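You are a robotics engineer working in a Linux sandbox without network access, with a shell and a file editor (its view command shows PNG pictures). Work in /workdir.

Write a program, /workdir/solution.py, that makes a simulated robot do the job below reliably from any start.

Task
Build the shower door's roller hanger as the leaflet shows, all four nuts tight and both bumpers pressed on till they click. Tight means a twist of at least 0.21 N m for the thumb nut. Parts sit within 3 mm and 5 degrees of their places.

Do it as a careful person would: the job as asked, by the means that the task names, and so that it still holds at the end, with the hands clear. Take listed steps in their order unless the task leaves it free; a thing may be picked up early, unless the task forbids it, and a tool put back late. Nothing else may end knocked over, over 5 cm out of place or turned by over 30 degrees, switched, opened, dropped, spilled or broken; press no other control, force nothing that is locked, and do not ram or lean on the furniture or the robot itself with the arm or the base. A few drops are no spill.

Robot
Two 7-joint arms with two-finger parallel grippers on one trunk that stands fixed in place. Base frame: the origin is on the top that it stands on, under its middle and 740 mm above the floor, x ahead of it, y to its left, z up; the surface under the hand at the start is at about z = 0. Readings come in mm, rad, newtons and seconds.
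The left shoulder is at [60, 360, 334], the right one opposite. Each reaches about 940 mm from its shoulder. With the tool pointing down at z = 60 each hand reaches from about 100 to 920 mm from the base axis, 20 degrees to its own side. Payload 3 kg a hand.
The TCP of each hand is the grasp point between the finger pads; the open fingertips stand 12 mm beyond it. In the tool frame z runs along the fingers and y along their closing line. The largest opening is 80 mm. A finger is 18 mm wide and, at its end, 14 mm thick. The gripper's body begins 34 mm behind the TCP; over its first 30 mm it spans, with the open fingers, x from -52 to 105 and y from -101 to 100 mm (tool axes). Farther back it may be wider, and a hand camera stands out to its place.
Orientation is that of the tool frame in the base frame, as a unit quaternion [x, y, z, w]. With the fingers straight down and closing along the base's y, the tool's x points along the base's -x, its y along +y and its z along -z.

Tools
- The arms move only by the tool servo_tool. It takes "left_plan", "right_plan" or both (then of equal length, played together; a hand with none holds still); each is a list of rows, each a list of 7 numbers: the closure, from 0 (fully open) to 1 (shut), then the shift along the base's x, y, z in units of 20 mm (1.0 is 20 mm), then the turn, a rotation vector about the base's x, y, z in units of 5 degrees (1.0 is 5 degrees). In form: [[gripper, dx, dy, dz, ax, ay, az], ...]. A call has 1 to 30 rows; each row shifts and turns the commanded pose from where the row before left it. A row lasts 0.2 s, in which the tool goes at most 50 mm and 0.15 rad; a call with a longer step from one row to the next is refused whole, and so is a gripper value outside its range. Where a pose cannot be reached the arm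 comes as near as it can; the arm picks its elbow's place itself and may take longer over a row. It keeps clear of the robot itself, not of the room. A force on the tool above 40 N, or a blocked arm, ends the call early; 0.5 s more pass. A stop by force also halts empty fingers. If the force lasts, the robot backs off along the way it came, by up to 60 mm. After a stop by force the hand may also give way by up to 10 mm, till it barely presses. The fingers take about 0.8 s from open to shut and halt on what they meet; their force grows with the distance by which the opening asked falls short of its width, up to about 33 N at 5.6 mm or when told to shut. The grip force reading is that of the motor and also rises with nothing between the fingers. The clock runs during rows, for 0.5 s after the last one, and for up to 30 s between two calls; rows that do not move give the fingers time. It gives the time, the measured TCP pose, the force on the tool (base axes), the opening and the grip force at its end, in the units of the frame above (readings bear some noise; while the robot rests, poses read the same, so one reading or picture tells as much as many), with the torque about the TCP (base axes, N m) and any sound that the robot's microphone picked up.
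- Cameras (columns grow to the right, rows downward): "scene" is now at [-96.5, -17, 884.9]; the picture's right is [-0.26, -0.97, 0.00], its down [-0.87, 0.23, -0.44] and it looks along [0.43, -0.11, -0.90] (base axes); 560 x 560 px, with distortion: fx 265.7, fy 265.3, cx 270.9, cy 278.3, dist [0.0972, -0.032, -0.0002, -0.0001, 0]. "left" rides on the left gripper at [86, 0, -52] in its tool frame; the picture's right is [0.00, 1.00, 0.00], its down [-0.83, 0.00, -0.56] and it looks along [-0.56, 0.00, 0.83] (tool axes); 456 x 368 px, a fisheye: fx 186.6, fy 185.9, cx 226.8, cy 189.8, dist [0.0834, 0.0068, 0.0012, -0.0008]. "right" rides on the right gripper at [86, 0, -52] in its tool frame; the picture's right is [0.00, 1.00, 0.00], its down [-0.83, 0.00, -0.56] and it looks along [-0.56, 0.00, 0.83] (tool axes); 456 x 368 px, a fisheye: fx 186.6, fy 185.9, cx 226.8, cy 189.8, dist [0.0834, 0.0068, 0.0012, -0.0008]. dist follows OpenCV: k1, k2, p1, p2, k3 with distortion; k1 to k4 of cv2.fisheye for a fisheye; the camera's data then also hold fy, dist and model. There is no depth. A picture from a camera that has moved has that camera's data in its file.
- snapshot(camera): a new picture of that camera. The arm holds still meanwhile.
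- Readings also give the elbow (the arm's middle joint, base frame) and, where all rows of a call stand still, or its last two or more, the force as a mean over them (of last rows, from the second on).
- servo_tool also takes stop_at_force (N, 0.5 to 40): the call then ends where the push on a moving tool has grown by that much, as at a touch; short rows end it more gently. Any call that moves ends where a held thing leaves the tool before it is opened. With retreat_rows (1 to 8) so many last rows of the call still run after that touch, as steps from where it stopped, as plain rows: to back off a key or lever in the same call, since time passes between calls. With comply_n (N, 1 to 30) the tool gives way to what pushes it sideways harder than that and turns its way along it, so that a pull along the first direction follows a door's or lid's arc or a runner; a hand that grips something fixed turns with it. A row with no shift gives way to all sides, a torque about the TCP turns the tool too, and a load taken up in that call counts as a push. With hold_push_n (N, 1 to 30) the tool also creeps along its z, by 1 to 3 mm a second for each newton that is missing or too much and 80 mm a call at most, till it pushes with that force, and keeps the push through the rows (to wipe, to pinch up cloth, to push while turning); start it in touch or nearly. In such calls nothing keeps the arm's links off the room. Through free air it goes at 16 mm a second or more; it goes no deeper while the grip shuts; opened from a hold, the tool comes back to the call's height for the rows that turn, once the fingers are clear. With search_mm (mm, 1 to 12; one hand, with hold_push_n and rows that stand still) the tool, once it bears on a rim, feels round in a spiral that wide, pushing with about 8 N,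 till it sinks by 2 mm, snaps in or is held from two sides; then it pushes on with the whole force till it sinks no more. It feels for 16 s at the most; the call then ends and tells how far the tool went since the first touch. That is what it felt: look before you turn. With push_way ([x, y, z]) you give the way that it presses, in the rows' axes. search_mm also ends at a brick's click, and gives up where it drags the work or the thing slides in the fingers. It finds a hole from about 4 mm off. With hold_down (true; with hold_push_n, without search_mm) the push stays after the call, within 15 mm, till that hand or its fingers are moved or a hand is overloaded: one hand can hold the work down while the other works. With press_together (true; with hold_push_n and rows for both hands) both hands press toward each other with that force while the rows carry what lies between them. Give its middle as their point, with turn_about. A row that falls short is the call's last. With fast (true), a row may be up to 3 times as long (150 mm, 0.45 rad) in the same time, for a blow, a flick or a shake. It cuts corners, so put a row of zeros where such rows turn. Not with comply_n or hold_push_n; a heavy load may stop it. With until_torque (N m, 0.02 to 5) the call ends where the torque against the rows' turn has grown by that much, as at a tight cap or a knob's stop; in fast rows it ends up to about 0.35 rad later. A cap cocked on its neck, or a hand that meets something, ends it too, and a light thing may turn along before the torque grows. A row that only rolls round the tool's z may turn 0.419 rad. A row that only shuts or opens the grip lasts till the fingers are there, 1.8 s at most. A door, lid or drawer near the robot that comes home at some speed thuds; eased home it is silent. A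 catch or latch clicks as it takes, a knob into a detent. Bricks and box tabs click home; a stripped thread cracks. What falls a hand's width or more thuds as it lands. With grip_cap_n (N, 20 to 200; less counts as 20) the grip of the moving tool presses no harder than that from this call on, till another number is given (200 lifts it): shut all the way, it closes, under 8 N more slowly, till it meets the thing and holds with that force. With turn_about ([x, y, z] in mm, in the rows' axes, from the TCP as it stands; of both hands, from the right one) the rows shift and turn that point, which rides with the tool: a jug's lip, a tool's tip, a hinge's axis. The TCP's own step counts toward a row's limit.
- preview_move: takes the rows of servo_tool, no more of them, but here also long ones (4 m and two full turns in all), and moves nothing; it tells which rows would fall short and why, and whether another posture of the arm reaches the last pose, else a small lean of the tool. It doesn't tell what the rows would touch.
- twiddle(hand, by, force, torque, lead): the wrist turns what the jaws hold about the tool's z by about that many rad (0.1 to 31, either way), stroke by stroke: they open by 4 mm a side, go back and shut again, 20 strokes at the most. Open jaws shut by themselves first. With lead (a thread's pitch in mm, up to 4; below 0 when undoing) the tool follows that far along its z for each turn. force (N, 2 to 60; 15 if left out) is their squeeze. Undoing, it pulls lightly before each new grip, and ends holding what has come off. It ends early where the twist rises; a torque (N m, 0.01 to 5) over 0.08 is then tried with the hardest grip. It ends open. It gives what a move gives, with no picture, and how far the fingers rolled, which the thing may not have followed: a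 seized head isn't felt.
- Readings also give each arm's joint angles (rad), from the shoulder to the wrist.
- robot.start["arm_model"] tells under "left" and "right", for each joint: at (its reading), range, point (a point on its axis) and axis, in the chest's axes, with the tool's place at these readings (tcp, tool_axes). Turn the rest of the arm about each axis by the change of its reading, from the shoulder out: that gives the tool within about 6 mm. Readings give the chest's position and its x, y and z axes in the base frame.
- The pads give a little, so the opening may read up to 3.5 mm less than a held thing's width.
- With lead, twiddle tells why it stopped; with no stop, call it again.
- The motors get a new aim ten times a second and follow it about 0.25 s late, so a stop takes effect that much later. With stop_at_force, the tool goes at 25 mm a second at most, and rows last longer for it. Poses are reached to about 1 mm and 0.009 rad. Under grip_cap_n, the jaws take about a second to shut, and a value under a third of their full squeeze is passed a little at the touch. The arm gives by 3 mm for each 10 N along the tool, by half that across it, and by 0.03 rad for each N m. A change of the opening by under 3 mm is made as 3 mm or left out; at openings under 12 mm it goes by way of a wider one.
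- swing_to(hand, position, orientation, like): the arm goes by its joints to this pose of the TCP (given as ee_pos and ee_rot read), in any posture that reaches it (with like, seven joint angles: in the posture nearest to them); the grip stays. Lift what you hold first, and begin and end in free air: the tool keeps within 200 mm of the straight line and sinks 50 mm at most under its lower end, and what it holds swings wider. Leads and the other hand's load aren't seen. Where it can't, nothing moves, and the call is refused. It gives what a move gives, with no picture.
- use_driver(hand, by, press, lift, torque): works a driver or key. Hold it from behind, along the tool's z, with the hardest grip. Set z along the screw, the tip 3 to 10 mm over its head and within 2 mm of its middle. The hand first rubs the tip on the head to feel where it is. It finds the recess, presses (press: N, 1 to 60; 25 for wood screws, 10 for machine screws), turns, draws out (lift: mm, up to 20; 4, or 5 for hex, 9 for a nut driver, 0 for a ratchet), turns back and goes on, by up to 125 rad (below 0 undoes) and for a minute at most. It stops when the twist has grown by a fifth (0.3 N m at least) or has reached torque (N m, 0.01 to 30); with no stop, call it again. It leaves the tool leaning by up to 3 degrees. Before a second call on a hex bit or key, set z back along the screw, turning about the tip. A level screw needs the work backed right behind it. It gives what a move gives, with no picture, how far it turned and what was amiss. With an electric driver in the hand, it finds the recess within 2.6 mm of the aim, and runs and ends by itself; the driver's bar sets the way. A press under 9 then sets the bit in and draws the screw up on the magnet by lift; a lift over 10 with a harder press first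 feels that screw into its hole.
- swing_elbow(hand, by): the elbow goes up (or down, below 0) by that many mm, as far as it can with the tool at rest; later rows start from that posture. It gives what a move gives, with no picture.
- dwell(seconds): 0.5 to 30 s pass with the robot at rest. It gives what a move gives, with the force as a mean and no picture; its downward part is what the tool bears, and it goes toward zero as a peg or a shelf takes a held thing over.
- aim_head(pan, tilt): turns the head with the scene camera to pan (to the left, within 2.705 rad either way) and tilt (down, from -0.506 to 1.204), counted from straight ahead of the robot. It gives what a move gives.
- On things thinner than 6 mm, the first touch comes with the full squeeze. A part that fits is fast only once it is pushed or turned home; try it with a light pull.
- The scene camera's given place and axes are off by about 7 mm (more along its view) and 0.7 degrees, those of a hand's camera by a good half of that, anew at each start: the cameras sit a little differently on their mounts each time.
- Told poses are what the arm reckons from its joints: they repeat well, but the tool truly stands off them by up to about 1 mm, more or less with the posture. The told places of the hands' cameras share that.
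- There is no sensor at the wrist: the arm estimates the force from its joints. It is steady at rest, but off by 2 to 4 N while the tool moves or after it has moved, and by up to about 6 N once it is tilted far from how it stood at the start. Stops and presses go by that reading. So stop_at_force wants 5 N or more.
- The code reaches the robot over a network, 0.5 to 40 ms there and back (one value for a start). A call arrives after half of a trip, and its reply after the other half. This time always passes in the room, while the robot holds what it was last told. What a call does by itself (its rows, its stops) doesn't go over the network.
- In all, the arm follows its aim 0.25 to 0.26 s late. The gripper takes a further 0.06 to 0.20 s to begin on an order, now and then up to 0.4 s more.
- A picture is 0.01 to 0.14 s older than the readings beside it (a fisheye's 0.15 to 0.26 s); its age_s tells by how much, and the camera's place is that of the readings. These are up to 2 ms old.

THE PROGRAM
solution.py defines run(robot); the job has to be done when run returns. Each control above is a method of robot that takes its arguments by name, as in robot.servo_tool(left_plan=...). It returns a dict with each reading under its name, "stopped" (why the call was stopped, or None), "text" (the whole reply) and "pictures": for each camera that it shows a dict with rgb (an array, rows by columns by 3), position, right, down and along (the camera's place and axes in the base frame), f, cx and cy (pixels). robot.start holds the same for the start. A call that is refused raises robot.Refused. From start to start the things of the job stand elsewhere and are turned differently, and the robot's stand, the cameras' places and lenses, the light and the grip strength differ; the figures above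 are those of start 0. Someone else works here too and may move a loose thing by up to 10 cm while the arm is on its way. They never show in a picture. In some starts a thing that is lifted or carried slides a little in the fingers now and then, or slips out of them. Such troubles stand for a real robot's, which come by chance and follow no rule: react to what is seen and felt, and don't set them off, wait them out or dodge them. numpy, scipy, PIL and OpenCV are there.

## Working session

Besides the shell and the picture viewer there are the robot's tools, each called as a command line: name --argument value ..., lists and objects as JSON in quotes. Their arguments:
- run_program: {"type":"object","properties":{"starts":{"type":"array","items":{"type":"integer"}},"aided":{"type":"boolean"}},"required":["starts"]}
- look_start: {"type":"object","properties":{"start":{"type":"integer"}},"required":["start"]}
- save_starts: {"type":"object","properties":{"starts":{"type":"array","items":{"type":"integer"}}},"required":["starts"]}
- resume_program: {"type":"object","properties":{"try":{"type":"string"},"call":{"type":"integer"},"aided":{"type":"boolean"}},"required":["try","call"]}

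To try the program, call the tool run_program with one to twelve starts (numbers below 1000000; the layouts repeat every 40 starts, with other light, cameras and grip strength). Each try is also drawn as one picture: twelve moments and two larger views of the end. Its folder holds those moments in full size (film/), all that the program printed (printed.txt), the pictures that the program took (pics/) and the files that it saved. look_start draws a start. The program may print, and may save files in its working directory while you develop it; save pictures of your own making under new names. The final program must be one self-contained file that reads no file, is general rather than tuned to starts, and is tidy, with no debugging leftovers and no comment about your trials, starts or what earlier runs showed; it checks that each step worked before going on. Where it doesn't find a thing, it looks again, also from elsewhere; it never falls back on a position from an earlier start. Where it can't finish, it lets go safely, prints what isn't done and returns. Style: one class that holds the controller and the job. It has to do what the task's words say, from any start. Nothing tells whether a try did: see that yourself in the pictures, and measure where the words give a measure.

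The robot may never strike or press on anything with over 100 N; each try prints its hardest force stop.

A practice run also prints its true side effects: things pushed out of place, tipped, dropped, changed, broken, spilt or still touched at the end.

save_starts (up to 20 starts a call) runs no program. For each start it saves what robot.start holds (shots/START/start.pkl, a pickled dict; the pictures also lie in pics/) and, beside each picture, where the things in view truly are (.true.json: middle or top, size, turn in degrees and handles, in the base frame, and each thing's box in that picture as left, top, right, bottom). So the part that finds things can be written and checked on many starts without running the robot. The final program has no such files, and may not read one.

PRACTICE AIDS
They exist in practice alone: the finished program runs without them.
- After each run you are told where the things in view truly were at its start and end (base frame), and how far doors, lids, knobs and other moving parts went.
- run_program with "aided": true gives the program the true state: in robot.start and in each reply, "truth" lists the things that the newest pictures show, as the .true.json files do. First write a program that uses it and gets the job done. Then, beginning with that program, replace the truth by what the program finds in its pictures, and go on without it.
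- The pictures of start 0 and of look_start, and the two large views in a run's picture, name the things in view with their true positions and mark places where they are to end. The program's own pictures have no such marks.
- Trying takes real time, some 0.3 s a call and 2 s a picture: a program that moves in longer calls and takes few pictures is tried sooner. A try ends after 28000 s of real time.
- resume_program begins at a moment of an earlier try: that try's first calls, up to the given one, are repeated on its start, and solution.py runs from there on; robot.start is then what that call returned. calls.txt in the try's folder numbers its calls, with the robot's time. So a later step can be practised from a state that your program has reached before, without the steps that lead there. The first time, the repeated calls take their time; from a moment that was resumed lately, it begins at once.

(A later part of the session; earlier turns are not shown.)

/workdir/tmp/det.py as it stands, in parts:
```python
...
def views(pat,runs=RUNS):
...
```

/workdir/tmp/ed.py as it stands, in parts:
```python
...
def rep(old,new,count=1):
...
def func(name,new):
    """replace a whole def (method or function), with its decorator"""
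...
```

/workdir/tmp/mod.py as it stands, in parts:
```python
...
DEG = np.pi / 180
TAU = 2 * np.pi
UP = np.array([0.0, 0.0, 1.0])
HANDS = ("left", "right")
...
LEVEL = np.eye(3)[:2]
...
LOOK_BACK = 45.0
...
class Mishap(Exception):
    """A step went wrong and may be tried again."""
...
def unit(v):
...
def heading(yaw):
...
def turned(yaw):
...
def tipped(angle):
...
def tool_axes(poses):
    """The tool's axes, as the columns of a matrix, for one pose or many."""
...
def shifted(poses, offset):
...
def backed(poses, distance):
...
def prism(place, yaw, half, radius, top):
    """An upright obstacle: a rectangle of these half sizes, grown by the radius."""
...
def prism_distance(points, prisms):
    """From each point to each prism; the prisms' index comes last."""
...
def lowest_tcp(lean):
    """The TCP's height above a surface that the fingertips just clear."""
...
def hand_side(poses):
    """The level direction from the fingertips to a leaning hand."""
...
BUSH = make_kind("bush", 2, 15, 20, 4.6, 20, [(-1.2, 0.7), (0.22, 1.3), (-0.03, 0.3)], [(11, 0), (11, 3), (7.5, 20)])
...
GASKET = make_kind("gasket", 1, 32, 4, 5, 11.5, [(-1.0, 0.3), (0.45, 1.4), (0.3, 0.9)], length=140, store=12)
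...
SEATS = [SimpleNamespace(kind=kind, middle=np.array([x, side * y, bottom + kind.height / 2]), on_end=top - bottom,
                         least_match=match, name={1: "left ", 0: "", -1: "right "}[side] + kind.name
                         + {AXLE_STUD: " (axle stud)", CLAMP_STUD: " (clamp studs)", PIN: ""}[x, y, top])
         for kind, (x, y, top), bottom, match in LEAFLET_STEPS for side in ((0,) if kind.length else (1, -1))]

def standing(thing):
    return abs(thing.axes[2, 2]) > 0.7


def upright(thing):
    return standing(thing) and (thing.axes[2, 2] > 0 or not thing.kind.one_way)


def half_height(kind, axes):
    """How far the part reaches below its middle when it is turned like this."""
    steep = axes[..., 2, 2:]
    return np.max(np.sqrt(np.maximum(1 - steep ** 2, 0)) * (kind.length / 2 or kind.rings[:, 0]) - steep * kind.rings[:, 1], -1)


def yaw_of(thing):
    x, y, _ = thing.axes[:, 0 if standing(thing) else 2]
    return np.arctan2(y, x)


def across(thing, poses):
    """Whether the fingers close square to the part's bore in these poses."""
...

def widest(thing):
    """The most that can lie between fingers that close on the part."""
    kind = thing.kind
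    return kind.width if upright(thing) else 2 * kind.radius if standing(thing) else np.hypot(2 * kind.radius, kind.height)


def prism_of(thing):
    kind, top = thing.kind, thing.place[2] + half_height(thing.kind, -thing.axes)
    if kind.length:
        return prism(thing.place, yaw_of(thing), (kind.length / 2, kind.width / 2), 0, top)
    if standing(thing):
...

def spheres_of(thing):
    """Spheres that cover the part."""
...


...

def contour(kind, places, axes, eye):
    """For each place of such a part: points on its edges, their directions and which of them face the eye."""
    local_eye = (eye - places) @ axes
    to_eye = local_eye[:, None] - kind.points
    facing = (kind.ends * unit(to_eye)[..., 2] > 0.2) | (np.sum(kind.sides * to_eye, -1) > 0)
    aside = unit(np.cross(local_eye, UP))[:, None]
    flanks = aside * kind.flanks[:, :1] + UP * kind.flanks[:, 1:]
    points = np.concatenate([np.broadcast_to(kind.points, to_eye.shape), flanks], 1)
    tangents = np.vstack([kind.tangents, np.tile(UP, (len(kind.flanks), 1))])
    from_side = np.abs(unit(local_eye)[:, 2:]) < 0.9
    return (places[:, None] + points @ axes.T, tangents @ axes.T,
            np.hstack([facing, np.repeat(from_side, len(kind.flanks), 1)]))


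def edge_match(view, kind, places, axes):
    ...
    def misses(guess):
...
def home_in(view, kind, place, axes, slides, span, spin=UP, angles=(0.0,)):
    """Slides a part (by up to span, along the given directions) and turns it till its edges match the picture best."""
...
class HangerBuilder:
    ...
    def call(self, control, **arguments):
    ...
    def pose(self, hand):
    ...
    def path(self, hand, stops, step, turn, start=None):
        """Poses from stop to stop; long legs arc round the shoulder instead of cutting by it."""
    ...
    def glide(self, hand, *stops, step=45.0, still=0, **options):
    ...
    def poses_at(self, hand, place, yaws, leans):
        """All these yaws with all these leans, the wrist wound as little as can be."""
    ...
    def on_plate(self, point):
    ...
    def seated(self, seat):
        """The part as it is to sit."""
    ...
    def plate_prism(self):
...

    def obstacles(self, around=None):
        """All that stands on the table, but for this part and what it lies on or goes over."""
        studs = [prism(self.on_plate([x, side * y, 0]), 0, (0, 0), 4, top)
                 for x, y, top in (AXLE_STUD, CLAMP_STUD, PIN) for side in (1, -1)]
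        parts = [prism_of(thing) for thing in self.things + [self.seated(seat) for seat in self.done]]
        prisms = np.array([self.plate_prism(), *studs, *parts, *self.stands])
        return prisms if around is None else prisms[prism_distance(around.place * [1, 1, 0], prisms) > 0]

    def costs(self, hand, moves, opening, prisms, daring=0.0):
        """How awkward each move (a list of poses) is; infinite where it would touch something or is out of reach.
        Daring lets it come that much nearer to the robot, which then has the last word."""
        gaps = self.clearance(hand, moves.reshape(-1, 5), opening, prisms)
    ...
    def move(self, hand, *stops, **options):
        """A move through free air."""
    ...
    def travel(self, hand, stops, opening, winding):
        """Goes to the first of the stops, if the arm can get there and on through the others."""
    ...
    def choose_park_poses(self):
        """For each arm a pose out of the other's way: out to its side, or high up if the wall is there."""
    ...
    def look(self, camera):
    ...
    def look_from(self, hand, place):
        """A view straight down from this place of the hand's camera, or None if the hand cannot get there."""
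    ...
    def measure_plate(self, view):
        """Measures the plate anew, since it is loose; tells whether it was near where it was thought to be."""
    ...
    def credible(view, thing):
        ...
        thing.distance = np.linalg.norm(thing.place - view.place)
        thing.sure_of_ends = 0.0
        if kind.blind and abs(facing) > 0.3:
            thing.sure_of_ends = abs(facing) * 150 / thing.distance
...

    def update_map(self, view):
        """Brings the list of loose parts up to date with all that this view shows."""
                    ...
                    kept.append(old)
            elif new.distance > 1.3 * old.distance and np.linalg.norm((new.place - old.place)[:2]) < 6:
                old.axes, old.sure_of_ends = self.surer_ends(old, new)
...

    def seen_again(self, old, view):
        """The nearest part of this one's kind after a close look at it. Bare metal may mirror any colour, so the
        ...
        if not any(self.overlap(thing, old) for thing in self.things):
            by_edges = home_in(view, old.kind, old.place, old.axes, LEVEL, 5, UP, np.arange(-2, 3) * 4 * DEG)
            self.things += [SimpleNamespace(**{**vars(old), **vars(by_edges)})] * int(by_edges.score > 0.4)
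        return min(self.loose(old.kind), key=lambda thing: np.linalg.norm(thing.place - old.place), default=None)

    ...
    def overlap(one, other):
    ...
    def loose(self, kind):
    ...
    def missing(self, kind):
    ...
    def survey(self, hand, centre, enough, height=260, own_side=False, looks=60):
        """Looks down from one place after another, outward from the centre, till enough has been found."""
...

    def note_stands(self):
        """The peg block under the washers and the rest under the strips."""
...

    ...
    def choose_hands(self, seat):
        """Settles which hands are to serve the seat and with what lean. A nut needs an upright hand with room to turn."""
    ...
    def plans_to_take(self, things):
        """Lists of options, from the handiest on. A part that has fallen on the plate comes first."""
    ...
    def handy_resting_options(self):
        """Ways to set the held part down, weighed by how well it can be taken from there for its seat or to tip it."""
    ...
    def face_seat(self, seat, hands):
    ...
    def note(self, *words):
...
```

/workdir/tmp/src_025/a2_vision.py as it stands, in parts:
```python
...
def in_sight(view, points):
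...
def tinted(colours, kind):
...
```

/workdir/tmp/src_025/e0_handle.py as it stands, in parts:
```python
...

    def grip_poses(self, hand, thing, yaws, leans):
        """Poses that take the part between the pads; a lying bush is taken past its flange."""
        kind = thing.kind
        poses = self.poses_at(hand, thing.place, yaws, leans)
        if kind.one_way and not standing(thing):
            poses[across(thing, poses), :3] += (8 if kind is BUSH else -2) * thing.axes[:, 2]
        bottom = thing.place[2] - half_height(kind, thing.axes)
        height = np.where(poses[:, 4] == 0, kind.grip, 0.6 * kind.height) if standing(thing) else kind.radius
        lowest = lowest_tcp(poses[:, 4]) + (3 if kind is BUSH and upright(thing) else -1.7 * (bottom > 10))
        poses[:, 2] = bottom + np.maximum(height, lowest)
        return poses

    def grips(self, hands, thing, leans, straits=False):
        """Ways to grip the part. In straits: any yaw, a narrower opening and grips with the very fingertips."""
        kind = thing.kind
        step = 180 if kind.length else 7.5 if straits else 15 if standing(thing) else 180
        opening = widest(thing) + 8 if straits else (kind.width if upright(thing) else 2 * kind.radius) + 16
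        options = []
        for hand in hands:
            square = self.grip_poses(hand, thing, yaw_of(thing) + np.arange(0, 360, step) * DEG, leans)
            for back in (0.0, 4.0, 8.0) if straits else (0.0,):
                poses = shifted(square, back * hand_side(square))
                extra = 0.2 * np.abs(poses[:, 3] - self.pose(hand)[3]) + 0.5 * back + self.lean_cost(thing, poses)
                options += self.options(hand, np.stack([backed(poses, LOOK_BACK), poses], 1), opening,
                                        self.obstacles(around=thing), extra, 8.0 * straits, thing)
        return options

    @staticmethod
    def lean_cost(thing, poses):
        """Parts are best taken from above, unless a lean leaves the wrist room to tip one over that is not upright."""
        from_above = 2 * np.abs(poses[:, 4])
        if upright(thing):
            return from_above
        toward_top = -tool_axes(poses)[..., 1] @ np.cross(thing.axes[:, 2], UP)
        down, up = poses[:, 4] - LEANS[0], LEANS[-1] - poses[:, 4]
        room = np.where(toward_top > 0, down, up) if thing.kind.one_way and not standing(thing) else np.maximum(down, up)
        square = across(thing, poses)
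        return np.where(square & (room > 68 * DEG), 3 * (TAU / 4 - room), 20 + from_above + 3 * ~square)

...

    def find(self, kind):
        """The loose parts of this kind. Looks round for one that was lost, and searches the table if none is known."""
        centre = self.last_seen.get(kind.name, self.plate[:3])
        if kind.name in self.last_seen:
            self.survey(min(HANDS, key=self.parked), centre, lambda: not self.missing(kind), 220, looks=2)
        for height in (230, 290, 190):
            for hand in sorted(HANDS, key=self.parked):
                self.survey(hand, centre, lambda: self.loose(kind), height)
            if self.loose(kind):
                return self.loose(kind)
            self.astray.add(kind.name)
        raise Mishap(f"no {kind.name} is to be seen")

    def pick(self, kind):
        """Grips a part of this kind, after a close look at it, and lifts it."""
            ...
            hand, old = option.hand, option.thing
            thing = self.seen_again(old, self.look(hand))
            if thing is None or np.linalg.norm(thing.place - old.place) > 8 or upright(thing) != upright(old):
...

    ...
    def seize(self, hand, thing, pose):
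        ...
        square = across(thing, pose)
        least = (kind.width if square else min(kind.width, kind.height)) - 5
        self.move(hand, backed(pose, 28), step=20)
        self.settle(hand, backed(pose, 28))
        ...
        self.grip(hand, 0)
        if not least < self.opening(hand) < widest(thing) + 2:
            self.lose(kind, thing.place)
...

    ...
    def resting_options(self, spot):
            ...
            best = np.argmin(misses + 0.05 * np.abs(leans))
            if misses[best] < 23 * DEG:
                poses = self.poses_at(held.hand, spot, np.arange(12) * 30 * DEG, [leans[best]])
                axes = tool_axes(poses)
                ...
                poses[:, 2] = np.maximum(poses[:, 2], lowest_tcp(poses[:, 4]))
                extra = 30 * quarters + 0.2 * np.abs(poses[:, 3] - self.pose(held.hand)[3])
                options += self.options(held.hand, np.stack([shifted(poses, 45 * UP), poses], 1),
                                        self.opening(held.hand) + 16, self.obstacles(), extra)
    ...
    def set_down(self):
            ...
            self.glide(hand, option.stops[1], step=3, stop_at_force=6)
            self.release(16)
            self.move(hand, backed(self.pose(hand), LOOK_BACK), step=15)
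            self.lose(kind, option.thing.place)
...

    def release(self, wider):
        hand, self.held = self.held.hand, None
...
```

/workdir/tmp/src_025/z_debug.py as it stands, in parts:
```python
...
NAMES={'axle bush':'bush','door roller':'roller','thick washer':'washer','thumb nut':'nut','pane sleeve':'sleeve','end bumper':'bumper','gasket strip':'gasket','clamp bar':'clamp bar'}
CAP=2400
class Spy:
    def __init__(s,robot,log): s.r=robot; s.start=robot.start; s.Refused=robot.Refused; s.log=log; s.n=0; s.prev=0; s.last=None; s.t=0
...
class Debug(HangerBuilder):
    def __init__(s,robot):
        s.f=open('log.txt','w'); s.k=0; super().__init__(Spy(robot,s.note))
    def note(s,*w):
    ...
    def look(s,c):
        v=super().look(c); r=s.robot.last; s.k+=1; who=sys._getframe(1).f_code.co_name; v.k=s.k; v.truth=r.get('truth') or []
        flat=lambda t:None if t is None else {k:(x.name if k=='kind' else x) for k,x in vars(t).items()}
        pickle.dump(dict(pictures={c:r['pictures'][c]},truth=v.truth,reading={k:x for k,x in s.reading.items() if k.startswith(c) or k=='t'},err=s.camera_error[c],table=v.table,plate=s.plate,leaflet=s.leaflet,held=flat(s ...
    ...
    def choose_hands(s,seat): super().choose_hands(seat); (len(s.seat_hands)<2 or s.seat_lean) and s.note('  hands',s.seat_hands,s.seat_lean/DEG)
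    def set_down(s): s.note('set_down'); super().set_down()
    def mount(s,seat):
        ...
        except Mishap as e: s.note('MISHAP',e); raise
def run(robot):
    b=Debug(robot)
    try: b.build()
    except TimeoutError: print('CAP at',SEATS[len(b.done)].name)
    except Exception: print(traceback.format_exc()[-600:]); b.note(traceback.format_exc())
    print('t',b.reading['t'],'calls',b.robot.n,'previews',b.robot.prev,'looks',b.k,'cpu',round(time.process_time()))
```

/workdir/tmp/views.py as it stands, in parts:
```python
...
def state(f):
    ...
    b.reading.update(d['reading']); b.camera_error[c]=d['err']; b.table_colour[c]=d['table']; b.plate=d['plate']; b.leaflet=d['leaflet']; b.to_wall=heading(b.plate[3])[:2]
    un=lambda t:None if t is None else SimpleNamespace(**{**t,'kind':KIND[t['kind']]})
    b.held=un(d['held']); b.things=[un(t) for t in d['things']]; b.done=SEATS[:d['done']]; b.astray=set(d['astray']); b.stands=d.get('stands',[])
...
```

View /workdir/tmp/o1.png

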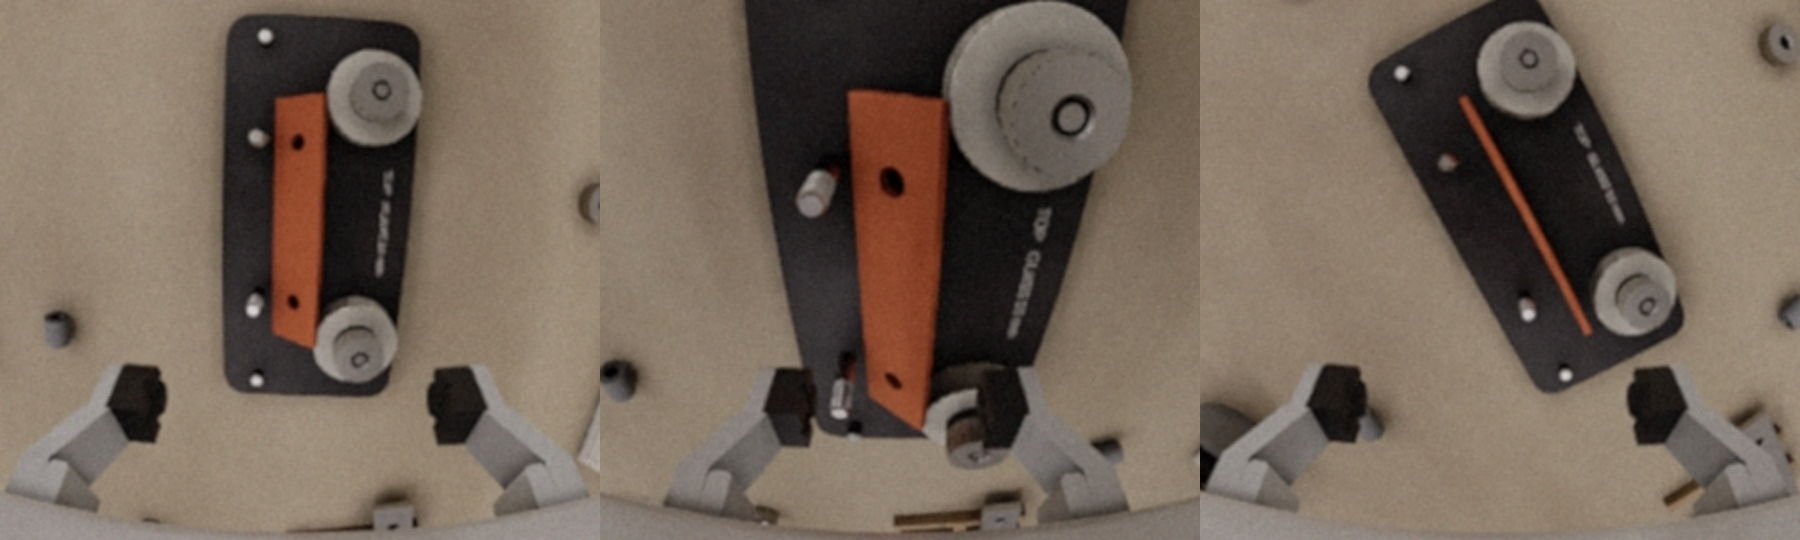

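```bash
cd /workdir/tmp && cat > slips.py <<'EOF'
import glob,re,pickle,sys,numpy as np
np.set_printoptions(suppress=True,precision=0)
NAMES={'axle bush':'bush','door roller':'roller','thick washer':'washer','thumb nut':'nut','pane sleeve':'sleeve','end bumper':'bumper','gasket strip':'gasket','clamp bar':'clamp bar'}
rows=[];runs=0
for d in sorted(glob.glob('../runs/0*_start*')):
    if int(d.split('/')[-1][:3])<int(sys.argv[1]): continue
    try: L=open(d+'/log.txt').read().split('\n')
    except: continue
    runs+=1
    P=None;hand=None
    for i,l in enumerate(L):
        m=re.search(r' cal \w+ \[.*\] \[(.*)\]',l)
        if m: P=np.array(m.group(1).split(),float)
        if 'left the tool' in l and 'STOPPED' in l:
            vs=re.findall(r'\[([-\d., ]+)\]',l); h='left' if '(left' in l else 'right'
            try: p=np.array(vs[0 if h=='left' else 3].split(','),float)
            except: continue
            kind=re.search(r'the (.*) slipped',L[i+1]+L[i+2]); kind=kind.group(1) if kind else '?'
            c,s=np.cos(P[3]),np.sin(P[3]); q=p[:2]-P[:2]; loc=np.array([c*q[0]+s*q[1],-s*q[0]+c*q[1]])
            over=abs(loc[0])<70 and abs(loc[1])<135
            rows.append((d[8:],kind,loc,p[2],over))
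print(runs,'runs',len(rows),'slips',sum(r[4] for r in rows),'over plate')
for r in rows:
    if r[4]: print(*r[:4])
from collections import Counter
print(Counter(r[1] for r in rows)); print(Counter(Counter(r[0] for r in rows).values()))
EOF
python3 slips.py 12; ls ../runs | cut -c1-3 | sort | uniq -c | tr '\n' ' '
```

```text
69 runs 36 slips 6 over plate
019_start28 ? [-32. -52.] 44.7
020_start14 bush [-49.  69.] 90.6
020_start3 gasket [ 26. -87.] 89.7
020_start7 bush [ 38. 117.] 89.6
024_start20 sleeve [-33. -45.] 89.4
025_start34 gasket [-32.   3.] 90.3
Counter({'bush': 9, 'nut': 7, 'sleeve': 5, 'roller': 4, 'bumper': 4, '?': 2, 'gasket': 2, 'washer': 2, 'clamp bar': 1})
Counter({1: 12, 2: 12})
      1 002       1 004       1 005       1 006       1 007       1 008       1 009       1 010       1 011       4 012      12 013       6 014       3 015       4 016       1 017       1 018      12 019      12 020       1 021       1 022      12 023      12 024      12 025 
```

```bash
cd /workdir && cat tmp/ed.py && grep -n "SimpleNamespace(kind" src/*.py | cut -c1-150 && sed -n 468,476p runs/025_start34/calls.txt | cut -c1-260; cat mk.sh
```

```text
import glob
def rep(old,new,count=1):
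    fs=[f for f in sorted(glob.glob('/workdir/src/*.py')) if old in open(f).read()]
    assert len(fs)==1,(len(fs),old[:80]); s=open(fs[0]).read(); assert count==0 or s.count(old)==count,(s.count(old),old[:80])
    open(fs[0],'w').write(s.replace(old,new))
def func(name,new):
    """replace a whole def (method or function), with its decorator"""
    import re
    hit=[]
    for f in sorted(glob.glob('/workdir/src/[a-y]*.py')):
        s=open(f).read(); m=re.search(r'^(( *)@staticmethod\n)?( *)def '+name+r'\(',s,re.M)
        if m: hit.append((f,s,m))
    assert len(hit)==1,(name,len(hit)); f,s,m=hit[0]; ind=len(m.group(3))
    lines=s[m.end():].split('\n'); n=1
    while n<len(lines) and (not lines[n].strip() or len(lines[n])-len(lines[n].lstrip())>ind): n+=1
    while not lines[n-1].strip(): n-=1
    rest='\n'.join(lines[n:])
    open(f,'w').write(s[:m.start()]+(new.strip('\n')+'\n'+rest if new.strip() else rest.lstrip('\n')))
src/a1_shapes.py:61:SEATS = [SimpleNamespace(kind=kind, middle=np.array([x, side * y, bottom + kind.height / 2]), on_end=top - bottom,
src/a2_vision.py:165:    return SimpleNamespace(kind=kind, place=place, axes=axes, score=scores.max())
src/c0_plan.py:18:        return SimpleNamespace(kind=seat.kind, place=self.on_plate(seat.middle), axes=turned(self.plate[3] + TAU / 4))
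src/e0_handle.py:6:        return SimpleNamespace(kind=self.held.kind, place=self.pose(hand)[:3] + self.axes(hand) @ self.held.place,
src/e0_handle.py:167:        self.held = SimpleNamespace(kind=kind, hand=hand, place=place, least=least, doubtful=False,
src/e0_handle.py:223:            option.thing = SimpleNamespace(kind=held.kind, place=spot + UP * half_height(held.kind, axes), axes=axes)
468 669.1 s snapshot
469 670.7 s servo_tool
470 671.6 s servo_tool
471 672.6 s servo_tool
472 674.7 s servo_tool
473 675.8 s servo_tool
474 676.7 s servo_tool
475 678.0 s servo_tool
476 679.0 s servo_tool
#!/bin/bash
# mk.sh [final]
export LC_ALL=C; cd /workdir
if [ "$1" = final ]; then cat src/[a-y]*.py > solution.py; else cat src/[a-z]*.py > solution.py; fi
python3 -m pyflakes solution.py 2>/dev/null | head; python3 -c "import solution" && wc -l solution.py
```

```bash
cd /workdir && cat > tmp/e30.py <<'EOF'
import sys; sys.path.insert(0,'tmp')
from ed import *
rep('''def standing(thing):
''','''def part(kind, place, axes, **more):
    """A part as it is thought to lie. It is askew if it leans on something or lies on top of another."""
    return SimpleNamespace(**{"kind": kind, "place": place, "axes": axes, "askew": False, **more})


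def standing(thing):
''')
func('upright','''
def upright(thing):
    return standing(thing) and not thing.askew and (thing.axes[2, 2] > 0 or not thing.kind.one_way)
''')
func('half_height','''
def half_height(kind, axes):
    """How far the part reaches below its middle when it is turned like this."""
    return -np.min(axes[..., 2, :] @ kind.points.T, -1)
''')
func('yaw_of','''
def yaw_of(thing):
    """The direction along a strip, or the one in which a round part's bore is tipped."""
    x, y, _ = thing.axes[:, 0 if thing.kind.length or abs(thing.axes[2, 2]) > 0.999 else 2]
    return np.arctan2(y, x)
''')
func('widest','''
def widest(thing):
    """The most that can lie between fingers that close on the part."""
    kind = thing.kind
    if kind.length:
        return np.ptp(kind.points @ thing.axes.T @ heading(yaw_of(thing) + TAU / 4))
    if upright(thing):
        return kind.width
    return 2 * kind.radius if standing(thing) and not thing.askew else np.hypot(2 * kind.radius, kind.height)
''')
func('contour','''
def contour(kind, places, axes, eye):
    """For each place of such a part: points on its edges, their directions and which of them face the eye.
    The axes are the same for all places, or one set for each."""
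    local_eye = (eye - places)[:, None] @ axes
    to_eye = local_eye - kind.points
    facing = (kind.ends * unit(to_eye)[..., 2] > 0.2) | (np.sum(kind.sides * to_eye, -1) > 0)
    flanks = unit(np.cross(local_eye, UP)) * kind.flanks[:, :1] + UP * kind.flanks[:, 1:]
    points = np.concatenate([np.broadcast_to(kind.points, to_eye.shape), flanks], 1)
    tangents = np.vstack([kind.tangents, np.tile(UP, (len(kind.flanks), 1))])
    from_side = np.abs(unit(local_eye)[..., 2]) < 0.9
    return (places[:, None] + points @ axes.swapaxes(-1, -2), tangents @ axes.swapaxes(-1, -2),
            np.hstack([facing, np.repeat(from_side, len(kind.flanks), 1)]))
''')
rep('return SimpleNamespace(kind=kind, place=place, axes=axes, score=scores.max())','return part(kind, place, axes, score=scores.max())')
rep('return SimpleNamespace(kind=seat.kind, place=self.on_plate(seat.middle), axes=turned(self.plate[3] + TAU / 4))','return part(seat.kind, self.on_plate(seat.middle), turned(self.plate[3] + TAU / 4))')
rep('''return SimpleNamespace(kind=self.held.kind, place=self.pose(hand)[:3] + self.axes(hand) @ self.held.place,
                               axes=self.axes(hand) @ self.held.axes)''','''return part(self.held.kind, self.pose(hand)[:3] + self.axes(hand) @ self.held.place, self.axes(hand) @ self.held.axes)''')
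rep('option.thing = SimpleNamespace(kind=held.kind, place=spot + UP * half_height(held.kind, axes), axes=axes)','option.thing = part(held.kind, spot + UP * half_height(held.kind, axes), axes)')
EOF
python3 tmp/e30.py; grep -n "\bpart\b *[,=.]\|\bpart = \|for part in\|\bparts\b" src/[a-y]*.py | grep -v '"""' | cut -c1-170
```

```text
src/a1_shapes.py:1:# ---------------------------------------------------------------------- the parts and their seats
src/a1_shapes.py:57:# The part, its stud (x, y, top), the height of its seat and how well a picture must match for it to count as there.
src/b0_motion.py:217:        body, core = (prism_distance(moving, parts).min(-1) for parts in self.robot_prisms())
src/c0_plan.py:27:        parts = [prism_of(thing) for thing in self.things + [self.seated(seat) for seat in self.done]]
src/c0_plan.py:28:        prisms = np.array([self.plate_prism(), *studs, *parts, *self.stands])
src/d0_look.py:240:        for parts, half, top in ((self.loose(WASHER), (55, 20), 10), (self.loose(GASKET) + self.loose(BAR), (60, 30), 12)):
src/d0_look.py:241:            if len(parts) == 2:
src/d0_look.py:242:                x, y, _ = parts[0].place - parts[1].place
src/d0_look.py:243:                self.stands.append(prism((parts[0].place + parts[1].place) / 2, np.arctan2(y, x), half, 0, top))
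src/e0_handle.py:1:    # ------------------------------------------------------------------ taking and moving parts
src/e0_handle.py:175:        part, axes = self.carried(), self.axes(self.held.hand)
src/e0_handle.py:176:        straight, best = (home_in(view, part.kind, part.place, part.axes, axes.T[::2], 4, axes[:, 1], angles)
src/e0_handle.py:181:            raise Mishap(f"the {part.kind.name} has tipped between the fingers")
src/f0_job.py:130:        part = self.seated(seat)
src/f0_job.py:132:        scores = edge_match(view, seat.kind, part.place + offsets, part.axes) - (0.01 if seat.kind.length else 0.002) * offsets[:, 2]
src/f0_job.py:133:        part.place = part.place + offsets[scores.argmax()]
src/f0_job.py:158:            height, part = self.height_on_stud(seat, view), self.seated(seat)
src/f0_job.py:162:                pose = self.grip_poses(option.hand, part, option.stops[1, 3:4], [self.seat_lean])[0]
src/f0_job.py:163:                part.place = part.place + UP * height
src/f0_job.py:164:                self.seize(option.hand, part, shifted(pose, UP * height))
```

```bash
cd /workdir && sed -i 's/\bpart(/make_thing(/' src/*.py && cat >> src/a2_vision.py <<'EOF'
def guesses(views, kind, centre, floors, random):
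    """Places and axes worth trying round this centre: level on top of whatever is there, and slanted through pairs
    of points that have the part's colour in all views."""
    level = top_view(views[0], centre, 150, 2, 0)[0].reshape(-1, 3)
    level[:, 2] = np.max((prism_distance(level, floors) < 0) * floors[:, -1], 1) + kind.height / 2
    cloud = centre * [1, 1, 0] + random.uniform([-170, -170, 0], [170, 170, 60], (250000, 3))
    for view in views:
        cloud = cloud[tinted(colours_at(view, cloud), kind) | ~in_sight(view, cloud)]
    cloud = cloud[(prism_distance(cloud, floors).min(1) > 0) & (np.sum([in_sight(view, cloud) for view in views], 0) > 1)]
    ends = cloud[random.integers(max(len(cloud), 1), size=(2, 10 ** 6 * bool(len(cloud))))]
    spans = np.linalg.norm(ends[0] - ends[1], axis=1) / (kind.length or 2 * kind.radius)
    ends = ends[:, (spans > 0.6) & (spans < 1.05)][:, :30000]
    along = unit(ends[0] - ends[1])
    aside = unit(np.cross(random.normal(size=along.shape), along))
    level = level[:0] if kind.length else level
    return (np.vstack([level, ends.mean(0)]),
            np.vstack([np.tile(np.eye(3), (len(level), 1, 1)), np.stack([along, aside, np.cross(along, aside)], -1)]))


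def fit_freely(views, kind, places, axes, floors, random):
    """The pose at any height and slant that matches all views best. Of these guesses ever fewer are kept,
    and each is shaken ever more gently."""
    def rate(views, places, axes):
        scores = np.concatenate([np.mean([edge_match(view, kind, places[chunk], axes[chunk]) for view in views], 0)
                                 for chunk in np.array_split(np.arange(len(places)), len(places) // 2000 + 1)])
        sunk = np.maximum(min(kind.height, kind.width) / 2 - prism_distance(places, floors).min(1),
                          half_height(kind, axes) - places[:, 2])
        return scores - 0.1 * np.maximum(sunk - 2, 0)

    blurred = [SimpleNamespace(**{**vars(view), "edges": cv2.GaussianBlur(view.edges, (0, 0), 1.2)}) for view in views]
    scores = rate(blurred, places, axes)
    levers = np.array([kind.radius, *[kind.length / 2 or kind.radius] * 2])
    for count, shake in zip(np.geomspace(400, 4, 14).astype(int), np.geomspace(2.5, 0.25, 14)):
        best, tries = np.argsort(-scores)[:count], min(4000 // count, 150)
        jolts = shake * random.normal(size=(len(best), tries, 6)) * (np.arange(tries) > 0)[:, None]
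        places = (places[best, None] + jolts[..., :3]).reshape(-1, 3)
        axes = np.repeat(axes[best], tries, 0) @ Rotation.from_rotvec((jolts[..., 3:] / levers).reshape(-1, 3)).as_matrix()
        scores = rate(blurred if shake > 1 else views, places, axes)
        best = scores.reshape(-1, tries).argmax(1) + tries * np.arange(len(best))
        places, axes, scores = places[best], axes[best], scores[best]
    return make_thing(kind, places[scores.argmax()], axes[scores.argmax()], score=scores.max(), askew=True)


EOF
cd tmp && cat > t_free.py <<'EOF'
from views import *
R='../runs/025_start34/'
for fs in (('v050_look_from','v051_pick'),('v052_look_from','v053_look_from','v057_look_from')):
    S=[state(R+f+'.pkl') for f in fs]; b=S[0][0]; views=[v for _,v in S]
    floors=np.array([b.plate_prism()]+[prism_of(b.seated(s)) for s in b.done])
    for rep in range(3):
        t0=time.time(); P,A=guesses(views,GASKET,np.array([298.,53,90]),floors,b.random); t1=time.time()
        t=fit_freely(views,GASKET,P,A,floors,b.random)
        print(len(P),t.place,t.axes[:,2],np.degrees(yaw_of(t)),t.score,t1-t0,time.time()-t1,[x['centre'] for x in views[0].truth if 'gasket' in x['name']])
EOF
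python3 t_free.py
```

```text
30000 [320.3   51.83  20.31] [-0.52  0.02  0.85] 88.62910236593896 0.600855154072256 0.4524681568145752 7.453054666519165 [[320.0, 51.0, 20.0]]
30000 [320.25  52.03  20.66] [-0.52  0.02  0.85] -91.38333474285785 0.601068044208633 0.3960561752319336 7.046655178070068 [[320.0, 51.0, 20.0]]
30000 [320.27  51.87  20.37] [-0.51  0.03  0.86] 88.5393071071019 0.6011669014171019 0.39551568031311035 6.62741494178772 [[320.0, 51.0, 20.0]]
30000 [319.32  51.41  25.18] [-0.99  0.02  0.15] -90.83276174270641 0.49229649518786006 0.34305763244628906 10.133105039596558 [[322.0, 51.0, 24.0]]
30000 [321.81  50.84  24.64] [ 1.   -0.02  0.01] 88.732104227398 0.49200342006834225 0.3723595142364502 10.411293506622314 [[322.0, 51.0, 24.0]]
30000 [321.84  50.92  24.7 ] [-1.    0.02 -0.01] 88.66427726331791 0.4924848748242227 0.3581869602203369 10.339181184768677 [[322.0, 51.0, 24.0]]
```

```bash
cd /workdir && cat > tmp/e31.py <<'EOF'
import sys; sys.path.insert(0,'tmp')
from ed import *
rep('''    level = level[:0] if kind.length else level
''','')
rep('''    return SimpleNamespace(**{"kind": kind, "place": place, "axes": axes, "askew": False, **more})''',
'''    return SimpleNamespace(kind=kind, place=place, axes=axes, score=score, askew=askew, distance=0.0, sure_of_ends=0.0)''')
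rep('def make_thing(kind, place, axes, **more):','def make_thing(kind, place, axes, score=0.0, askew=False):')
rep('''        thing.sure_of_ends = 0.0
''','')
rep('''            by_edges = home_in(view, old.kind, old.place, old.axes, LEVEL, 5, UP, np.arange(-2, 3) * 4 * DEG)
            self.things += [SimpleNamespace(**{**vars(old), **vars(by_edges)})] * int(by_edges.score > 0.4)
''','''            by_edges = home_in(view, old.kind, old.place, old.axes, LEVEL, 5, UP, np.arange(-2, 3) * 4 * DEG)
            self.things += [by_edges] * int(by_edges.score > 0.4)
''')
rep('''            elif new.distance > 1.3 * old.distance and np.linalg.norm((new.place - old.place)[:2]) < 6:''',
'''            elif old.askew or new.distance > 1.3 * old.distance and np.linalg.norm((new.place - old.place)[:2]) < 6:''')
rep('''    def note_stands(self):''','''    def inspect(self, kind, centre):
        """Looks for a lost part from three sides of this place, since it may have come to lie askew."""
        def by_plate():
            return [thing for thing in self.loose(kind)
                    if prism_distance(spheres_of(thing)[:, :3] * [1, 1, 0], self.plate_prism()).min() < kind.radius + 3]

        views = []
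        for bearing in self.random.uniform(0, TAU) + np.array([0, 120, 240, 60, 180, 300]) * DEG:
            view = self.look_from(min(HANDS, key=self.parked), np.r_[centre[:2], 190] + 80 * heading(bearing))
            if view:
                views.append(view)
                self.measure_plate(view)
                self.update_map(view)
            if not (self.missing(kind) or by_plate()):
                return
            if len(views) == 3:
                break
        if len(views) < 2:
            return
        unsure = set(map(id, by_plate()))
        others = [thing for thing in self.things if id(thing) not in unsure] + [self.seated(seat) for seat in self.done]
        floors = np.array([self.plate_prism(), *self.stands, *map(prism_of, others)])
        found = fit_freely(views, kind, *guesses(views, kind, centre, floors, self.random), floors, self.random)
        self.note("free fit", kind.name, found.place, found.axes[:, 2], found.score)
        if found.score > 0.33 and not any(np.linalg.norm(thing.place - found.place) < 3 and
                                          abs(thing.axes[:, 2] @ found.axes[:, 2]) > 0.985 for thing in self.loose(kind)):
            self.things = [thing for thing in self.things if not self.overlap(thing, found)] + [found]

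    def note_stands(self):''')
func('obstacles','''
    def obstacles(self, around=None):
        """All that stands on the table, but for this part and what it lies on or goes over."""
        studs = [prism(self.on_plate([x, side * y, 0]), 0, (0, 0), 4, top)
                 for x, y, top in (AXLE_STUD, CLAMP_STUD, PIN) for side in (1, -1)]
        parts = [prism_of(thing) for thing in self.things + [self.seated(seat) for seat in self.done]]
        prisms = np.array([self.plate_prism(), *studs, *parts, *self.stands])
        if around is None:
            return prisms
        return prisms[~beneath(around, prisms) & (np.linalg.norm(prisms[:, :2] - around.place[:2], axis=1) > 5)]
''')
rep('''def spheres_of(thing):''','''def beneath(thing, prisms):
    """Which of these prisms lie under the part's middle."""
    bottom = thing.place[2] - half_height(thing.kind, thing.axes)
    return (prism_distance(thing.place * [1, 1, 0], prisms) <= 0) & (prisms[:, -1] < bottom + 3)


def spheres_of(thing):''')
func('grip_poses','''
    def grip_poses(self, hand, thing, yaws, leans):
        """Poses that take the part between the pads; a lying bush is taken past its flange."""
        kind = thing.kind
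        poses = self.poses_at(hand, thing.place, yaws, leans)
        if thing.askew:
            prisms = self.obstacles()
            floor = prisms[beneath(thing, prisms), -1].max(initial=0)
            poses[:, 2] = np.maximum(poses[:, 2], floor + lowest_tcp(poses[:, 4]))
            return poses
        if kind.one_way and not standing(thing):
            poses[across(thing, poses), :3] += (8 if kind is BUSH else -2) * thing.axes[:, 2]
        bottom = thing.place[2] - half_height(kind, thing.axes)
        height = np.where(poses[:, 4] == 0, kind.grip, 0.6 * kind.height) if standing(thing) else kind.radius
        lowest = lowest_tcp(poses[:, 4]) + (3 if kind is BUSH and upright(thing) else -1.7 * (bottom > 10))
        poses[:, 2] = bottom + np.maximum(height, lowest)
        return poses
''')
func('grips','''
    def grips(self, hands, thing, leans, straits=False):
        """Ways to grip the part. In straits: any yaw, a narrower opening, with the very fingertips or a strip off its middle."""
        kind = thing.kind
        step = 180 if kind.length else 7.5 if straits else 15 if standing(thing) or thing.askew else 180
        opening = widest(thing) + 8 if straits else min(widest(thing), 2 * kind.radius) + 16
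        options = []
        for hand in hands:
            square = self.grip_poses(hand, thing, yaw_of(thing) + np.arange(0, 360, step) * DEG, leans)
            for off in (0,) if not straits else (0, 15, -15, 30, -30) if kind.length else (0, 4, 8):
                poses = shifted(square, off * (thing.axes[:, 0] if kind.length else hand_side(square)))
                extra = 0.2 * np.abs(poses[:, 3] - self.pose(hand)[3]) + 0.5 * abs(off) + self.lean_cost(thing, poses)
                options += self.options(hand, np.stack([backed(poses, LOOK_BACK), poses], 1), opening,
                                        self.obstacles(around=thing), extra, 8.0 * straits, thing)
        return options
''')
rep('''        from_above = 2 * np.abs(poses[:, 4])
        if upright(thing):
            return from_above
''','''        from_above, square = 2 * np.abs(poses[:, 4]), across(thing, poses)
        if upright(thing) or thing.askew:
            return from_above + 3 * ~square
''')
rep('''        square = across(thing, poses)
        return np.where(square &''','''        return np.where(square &''')
func('find','''
    def find(self, kind):
        """The loose parts of this kind. Looks round for one that was lost, and searches the table if none is known."""
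        centre = self.last_seen.get(kind.name, self.plate[:3])
        for height in (230, 290, 190):
            if kind.name in self.last_seen and self.missing(kind):
                self.inspect(kind, centre)
            for hand in sorted(HANDS, key=self.parked):
                self.survey(hand, centre, lambda: self.loose(kind), height)
            if self.loose(kind):
                return self.loose(kind)
            self.lose(kind, centre)
        raise Mishap(f"no {kind.name} is to be seen")
''')
rep('thing = self.seen_again(old, self.look(hand))','thing = old if old.askew else self.seen_again(old, self.look(hand))')
rep('''        least = (kind.width if square else min(kind.width, kind.height)) - 5
''','''        least = max((kind.width if square and not thing.askew else min(kind.width, kind.height)) - 5, 1)
''')
rep('least=least, doubtful=False,','least=least, doubtful=thing.askew,')
rep('if not least < self.opening(hand) < widest(thing) + 2:','if not least < self.opening(hand) < max(widest(thing), kind.width) + 2:')
rep('''            if misses[best] < 23 * DEG:
''','''            if misses[best] < 23 * DEG or held.doubtful:
''')
rep('''                extra = 30 * quarters + 0.2 * np.abs(poses[:, 3] - self.pose(held.hand)[3])
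''','''                extra = 30 * (quarters + (misses[best] > 45 * DEG) * 3) + 0.2 * np.abs(poses[:, 3] - self.pose(held.hand)[3])
''')
rep('''            self.release(16)
            self.move(hand, backed''','''            on_edge = self.opening(hand) < kind.width - 10 and kind.height < kind.width / 2
            self.release(16)
            if on_edge:
                self.topple(hand, kind)
            self.move(hand, backed''')
rep('''    def release(self, wider):''','''    def topple(self, hand, kind):
        """Pushes over the flat part that stands on its edge between the open fingers."""
        high = self.pose(hand)
        high[2] = 0.65 * kind.width + lowest_tcp(high[4])
        self.glide(hand, high, shifted(high, (8 + kind.width / 2) * tool_axes(high)[:, 1]), step=5, stop_at_force=10)

    def release(self, wider):''')
EOF
python3 tmp/e31.py && sed -n '/def handy_resting_options/,/return weighed/p' src/e0_handle.py | head -5; cat tmp/smoke.py | head -40
```

```text
    def handy_resting_options(self):
        """Ways to set the held part down, weighed by how well it can be taken from there for its seat or to tip it."""
        options = []
        usable = filter(None, map(self.resting_options, self.free_spots(self.held.hand)))
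        for rank, options_there in enumerate(islice(usable, 14)):
from lay import *
import sys
for i in map(int,sys.argv[1:]):
    b=layout(i); print('== layout',i,'plate',b.plate, 'yaw',b.plate[3]/DEG)
    for seat in SEATS:
        t0=time.process_time()
        try: b.choose_hands(seat)
        except Mishap as e: print('  ',seat.name,e); continue
        t1=time.process_time()
        things=b.loose(seat.kind)
        opt=None
        for n,plan in enumerate(b.plans_to_take(things)):
            if plan: opt=min(plan,key=lambda o:o.cost); break
        t2=time.process_time()
        if opt is None: print('  ',seat.name,'NO PLAN',[t.place for t in things]); b.done.append(seat); continue
        r=next(b.routes(opt.hand,opt.stops[0],opt.opening,False),None)
        print('  %-28s'%seat.name,b.seat_hands,round(b.seat_lean/DEG),'plan',n,opt.hand,opt.thing.place,(opt.stops[1,3:]/DEG).round(),'cost %.1f'%opt.cost,'route',None if r is None else len(r),'cpu %.1f %.1f %.1f'%(t1-t0,t2-t1,time.process_time()-t2))
        b.things=[t for t in b.things if t is not opt.thing]
        if n>3 and opt.opening:
            th=opt.thing; ax=tool_axes(opt.stops[1]); axes=ax.T@th.axes
            b.held=SimpleNamespace(kind=th.kind,hand=opt.hand,place=(th.place-opt.stops[1,:3])@ax*[1,0,1],least=0,doubtful=False,axes=tipped(np.arctan2(axes[0,2],axes[2,2])) if across(th,opt.stops[1]) else axes)
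            x,y=np.mgrid[120:500:40,-400:401:40]; b.bare_spots=set(zip(x.ravel()*1.,y.ravel()*1.,0.*x.ravel()))
            b.reading[opt.hand+'_gripper_width']=th.kind.width
            t3=time.process_time(); o=b.handy_resting_options(); 
            if o:
                k=min(o,key=lambda o:o.cost); print('        rest',len(o),k.thing.place,'upright',upright(k.thing),(k.stops[1,3:]/DEG).round(),'cost %.1f cpu %.1f'%(k.cost,time.process_time()-t3))
            else: print('        NO REST')
            b.held=None
        b.done.append(seat)
```

```bash
cd /workdir && cat > tmp/e32.py <<'EOF'
import sys; sys.path.insert(0,'tmp')
from ed import *
func('beneath','''
def beneath(thing, prisms):
    """Which of these prisms lie under the part's middle; the plate and the low stands count even if it hangs over them."""
    return (prism_distance(thing.place * [1, 1, 0], prisms) <= 0) & (prisms[:, -1] < max(thing.place[2], 13))
''')
rep('''                self.measure_plate(view)
                self.update_map(view)
''','''                self.update_map(view)
''')
s=open('src/z_debug.py').read()
s=s.replace("CAP=2400\n","CAP=3600; DROP=1\n")
s=s.replace("s.f=open('log.txt','w'); s.k=0;","s.f=open('log.txt','w'); s.k=0; s.dropped=set(); s.recent=[]; s.rng=np.random.default_rng(int(abs(sum(robot.start['left_ee_pos'])*10+robot.start['pictures']['scene']['f']*1000)));")
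s=s.replace("v.truth=r.get('truth') or []\n","v.truth=r.get('truth') or []; s.recent=s.recent[-2:]+[v]\n")
s=s.replace("    def set_down(s):","""    def face_seat(s,seat,hands):
        r=super().face_seat(seat,hands)
        if DROP and s.held and seat.name not in s.dropped and s.rng.random()<(0.5 if seat.kind is BUSH else 1):
            s.dropped.add(seat.name); h=s.held.hand; kind=s.held.kind
            for _ in range(6):
                t=s.seated(seat).place+s.rng.normal(size=3)*12 if s.rng.random()<0.35 else s.on_plate([s.rng.uniform(-58,58),s.rng.uniform(-120,120)*(0.6 if kind.length else 1),0])
                p=s.pose(h); p[:2]=t[:2]; p[3]+=s.rng.normal()*0.25
                if s.travel(h,[p],s.opening(h),False): break
            s.note('TESTDROP',kind.name,(s.pose(h)[:3]-s.plate[:3])@turned(s.plate[3])); s.release(20); s.call('dwell',seconds=1); s.lose(kind,s.pose(h)[:3]); raise Mishap('test drop')
        return r
    def inspect(s,kind,centre):
        k0=s.k; super().inspect(kind,centre); seen=[]
        for v in s.recent[-(s.k-k0):] if s.k>k0 else []:
            for t in v.truth:
                c=np.array(t['centre'])
                if NAMES.get(t['name'])!=kind.name or np.linalg.norm((c-centre)[:2])>200 or any(np.linalg.norm(c-x)<4 for x in seen) or any(np.linalg.norm(s.seated(d).place-c)<5 for d in s.done if d.kind is kind): continue
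                seen.append(c); n=min(s.loose(kind),key=lambda x:np.linalg.norm(x.place-c),default=None); e=999 if n is None else np.linalg.norm(n.place-c)
                s.note('INSPECT v%d-%d'%(k0+1,s.k),kind.name,'true on plate',((c-s.plate*[1,1,0,0]@np.eye(4)[:,:3])@turned(s.plate[3])).round(),'tilt',t['tilt'],'err',e,n is not None and ('askew' if n.askew else 'plain','%.0f'%np.degrees(np.arccos(np.clip(n.axes[2,2],-1,1))),round(float(n.score),2)))
                if e>6 and s.k-k0>1 and DROP and s.missing(kind):
                    f=fit_freely(s.recent[-(s.k-k0):],kind,c+s.rng.normal(size=(20000,3)),Rotation.random(20000).as_matrix(),np.array([s.plate_prism()]),s.rng)
                    s.note('  INJECT',f.place-c,f.axes[:,2],f.score); s.things=[x for x in s.things if not s.overlap(x,f)]+[f]
    def set_down(s):""")
s=s.replace("def run(robot):\n    b=Debug(robot)\n","def run(robot):\n    global print\n    b=Debug(robot)\n    if DROP:\n        import builtins\n        print=lambda *w,**k: None if 'test drop' in str(w[0]) else builtins.print(*w,**k)\n")
open('src/z_debug.py','w').write(s)
EOF
python3 tmp/e32.py && ./mk.sh && cd tmp && timeout 500 python3 smoke.py 5 2>&1 | cut -c1-170 | tail -22
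```

```text
1832 solution.py
== layout 5 plate [312.   4.   0.   0.] yaw 0.0
Traceback (most recent call last):
  File "/workdir/tmp/smoke.py", line 12, in <module>
    for n,plan in enumerate(b.plans_to_take(things)):
                  ~~~~~~~~~^^^^^^^^^^^^^^^^^^^^^^^^^
  File "/workdir/tmp/mod.py", line 1301, in plans_to_take
    yield [grip for thing in filter(upright, group) for grip in self.grips(self.seat_hands, thing, [self.seat_lean])]
                             ~~~~~~^^^^^^^^^^^^^^^^
  File "/workdir/tmp/mod.py", line 209, in upright
    return standing(thing) and not thing.askew and (thing.axes[2, 2] > 0 or not thing.kind.one_way)
                                   ^^^^^^^^^^^
AttributeError: 'types.SimpleNamespace' object has no attribute 'askew'
```

```bash
cd /workdir/tmp && grep -n "SimpleNamespace(kind" lay.py; sed -i "s/SimpleNamespace(kind=/SimpleNamespace(askew=False,kind=/" lay.py; sed -i "s/SimpleNamespace(\*\*{\*\*t,'kind'/SimpleNamespace(**{'askew':False,**t,'kind'/" views.py; timeout 500 python3 smoke.py 5 2>&1 | cut -c1-170 | tail -22
cat > t_ask.py <<'EOF'
from views import *
R='../runs/025_start34/'
for fs in (('v050_look_from','v051_pick'),('v052_look_from','v053_look_from','v057_look_from')):
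    S=[state(R+f+'.pkl') for f in fs]; b=S[0][0]; views=[v for _,v in S]
    b.reading.update({k:v for k,v in b.robot.start.items() if k.startswith('right')}); b.choose_park_poses()
    floors=np.array([b.plate_prism()]+[prism_of(b.seated(s)) for s in b.done])
    t=fit_freely(views,GASKET,*guesses(views,GASKET,np.array([298.,53,90]),floors,b.random),floors,b.random)
    b.things=[x for x in b.things if not b.overlap(x,t)]+[t]; b.choose_hands(SEATS[8])
    for n,plan in enumerate(b.plans_to_take([t])):
        if plan: opt=min(plan,key=lambda o:o.cost); break
    print(n,opt.hand,opt.stops[1],opt.opening,opt.cost,widest(t))
    ax=tool_axes(opt.stops[1]); b.held=SimpleNamespace(kind=GASKET,hand=opt.hand,place=(t.place-opt.stops[1,:3])@ax*[1,0,1],least=0,doubtful=True,axes=ax.T@t.axes)
    x,y=np.mgrid[120:500:40,-400:401:40]; b.bare_spots=set(zip(x.ravel()*1.,y.ravel()*1.,0.*x.ravel())); b.reading[opt.hand+'_gripper_width']=3
    t3=time.process_time(); o=b.handy_resting_options(); k=min(o,key=lambda o:o.cost); print(len(o),k.thing.place,k.stops[1],k.cost,time.process_time()-t3)
EOF
python3 t_ask.py
```

```text
11:    return SimpleNamespace(kind=k,place=np.array(t['centre'],float),axes=axes,sure_of_ends=1,distance=100,score=1)
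== layout 5 plate [312.   4.   0.   0.] yaw 0.0
  left bush (axle stud)        ['left', 'right'] 0 plan 3 left [463. 142.  10.] [-44.   0.] cost 1.3 route 3 cpu 0.0 0.1 0.0
  right bush (axle stud)       ['left', 'right'] 0 plan 3 left [ 184. -172.   10.] [-116.    0.] cost 1.3 route 3 cpu 0.0 0.0 0.0
  left roller (axle stud)      ['left', 'right'] 0 plan 3 right [490. -44.   8.] [-15.   0.] cost 1.4 route 3 cpu 0.0 0.1 0.0
  right roller (axle stud)     ['left', 'right'] 0 plan 3 left [365. 399.   8.] [23.  0.] cost 3.8 route 3 cpu 0.0 0.0 0.0
  left washer (axle stud)      ['left', 'right'] 0 plan 3 right [437. 198.  21.] [-29.   0.] cost 1.3 route 5 cpu 0.0 0.1 0.1
  right washer (axle stud)     ['left', 'right'] 0 plan 3 right [421. 256.  21.] [-29.   0.] cost 1.3 route 5 cpu 0.0 0.0 0.1
  left nut (axle stud)         ['left', 'right'] 0 plan 3 left [200.  -7.   6.] [-65.   0.] cost 2.1 route 3 cpu 0.0 0.1 0.0
  right nut (axle stud)        ['left', 'right'] 0 plan 3 left [ 145. -221.    6.] [-115.    0.] cost 5.1 route 3 cpu 0.0 0.1 0.0
  gasket (clamp studs)         ['left', 'right'] 0 plan 3 left [ 361. -254.   14.] [-70.   0.] cost 1.3 route 3 cpu 0.0 0.0 0.1
  left sleeve (clamp studs)    ['left', 'right'] 0 plan 3 left [453.  50.   5.] [-8.  0.] cost 1.2 route 3 cpu 0.0 0.1 0.0
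  right sleeve (clamp studs)   ['left', 'right'] 0 plan 3 right [197.  99.   5.] [-11.   0.] cost 1.3 route 3 cpu 0.0 0.0 0.0
  clamp bar (clamp studs)      ['left', 'right'] 0 plan 3 left [ 427. -230.   15.] [-70.   0.] cost 1.3 route 5 cpu 0.0 0.0 0.1
  left nut (clamp studs)       ['left', 'right'] 0 plan 4 left [ 264. -341.    6.] [43. 30.] cost 2.4 route 5 cpu 0.0 0.4 0.1
        rest 6 [440. 400.   6.] upright True [60. 30.] cost 3.1 cpu 0.3
  right nut (clamp studs)      ['left', 'right'] 0 plan 4 left [ 157. -286.    6.] [-145.  -32.] cost 10.7 route 3 cpu 0.0 0.2 0.1
        rest 6 [480. 400.   6.] upright True [-60. -32.] cost 4.9 cpu 0.5
  left bumper                  ['left', 'right'] 0 plan 4 left [ 372. -356.    9.] [-56. -25.] cost 2.1 route 3 cpu 0.0 0.0 0.1
        rest 6 [480.   360.    13.18] upright True [90. 50.] cost 3.4 cpu 0.5
  right bumper                 ['left', 'right'] 0 plan 4 left [ 503. -108.    9.] [-130.   42.] cost 4.1 route 5 cpu 0.0 0.0 0.1
        rest 6 [480.   400.    13.27] upright True [-60. -32.] cost 5.0 cpu 0.5Traceback (most recent call last):
  File "/workdir/tmp/t_ask.py", line 8, in <module>
    b.things=[x for x in b.things if not b.overlap(x,t)]+[t]; b.choose_hands(SEATS[8])
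                                                              ~~~~~~~~~~~~~~^^^^^^^^^^
  File "/workdir/tmp/mod.py", line 1295, in choose_hands
    raise Mishap(f"no hand reaches the seat of the {seat.name}")
mod.Mishap: no hand reaches the seat of the gasket (clamp studs)
```

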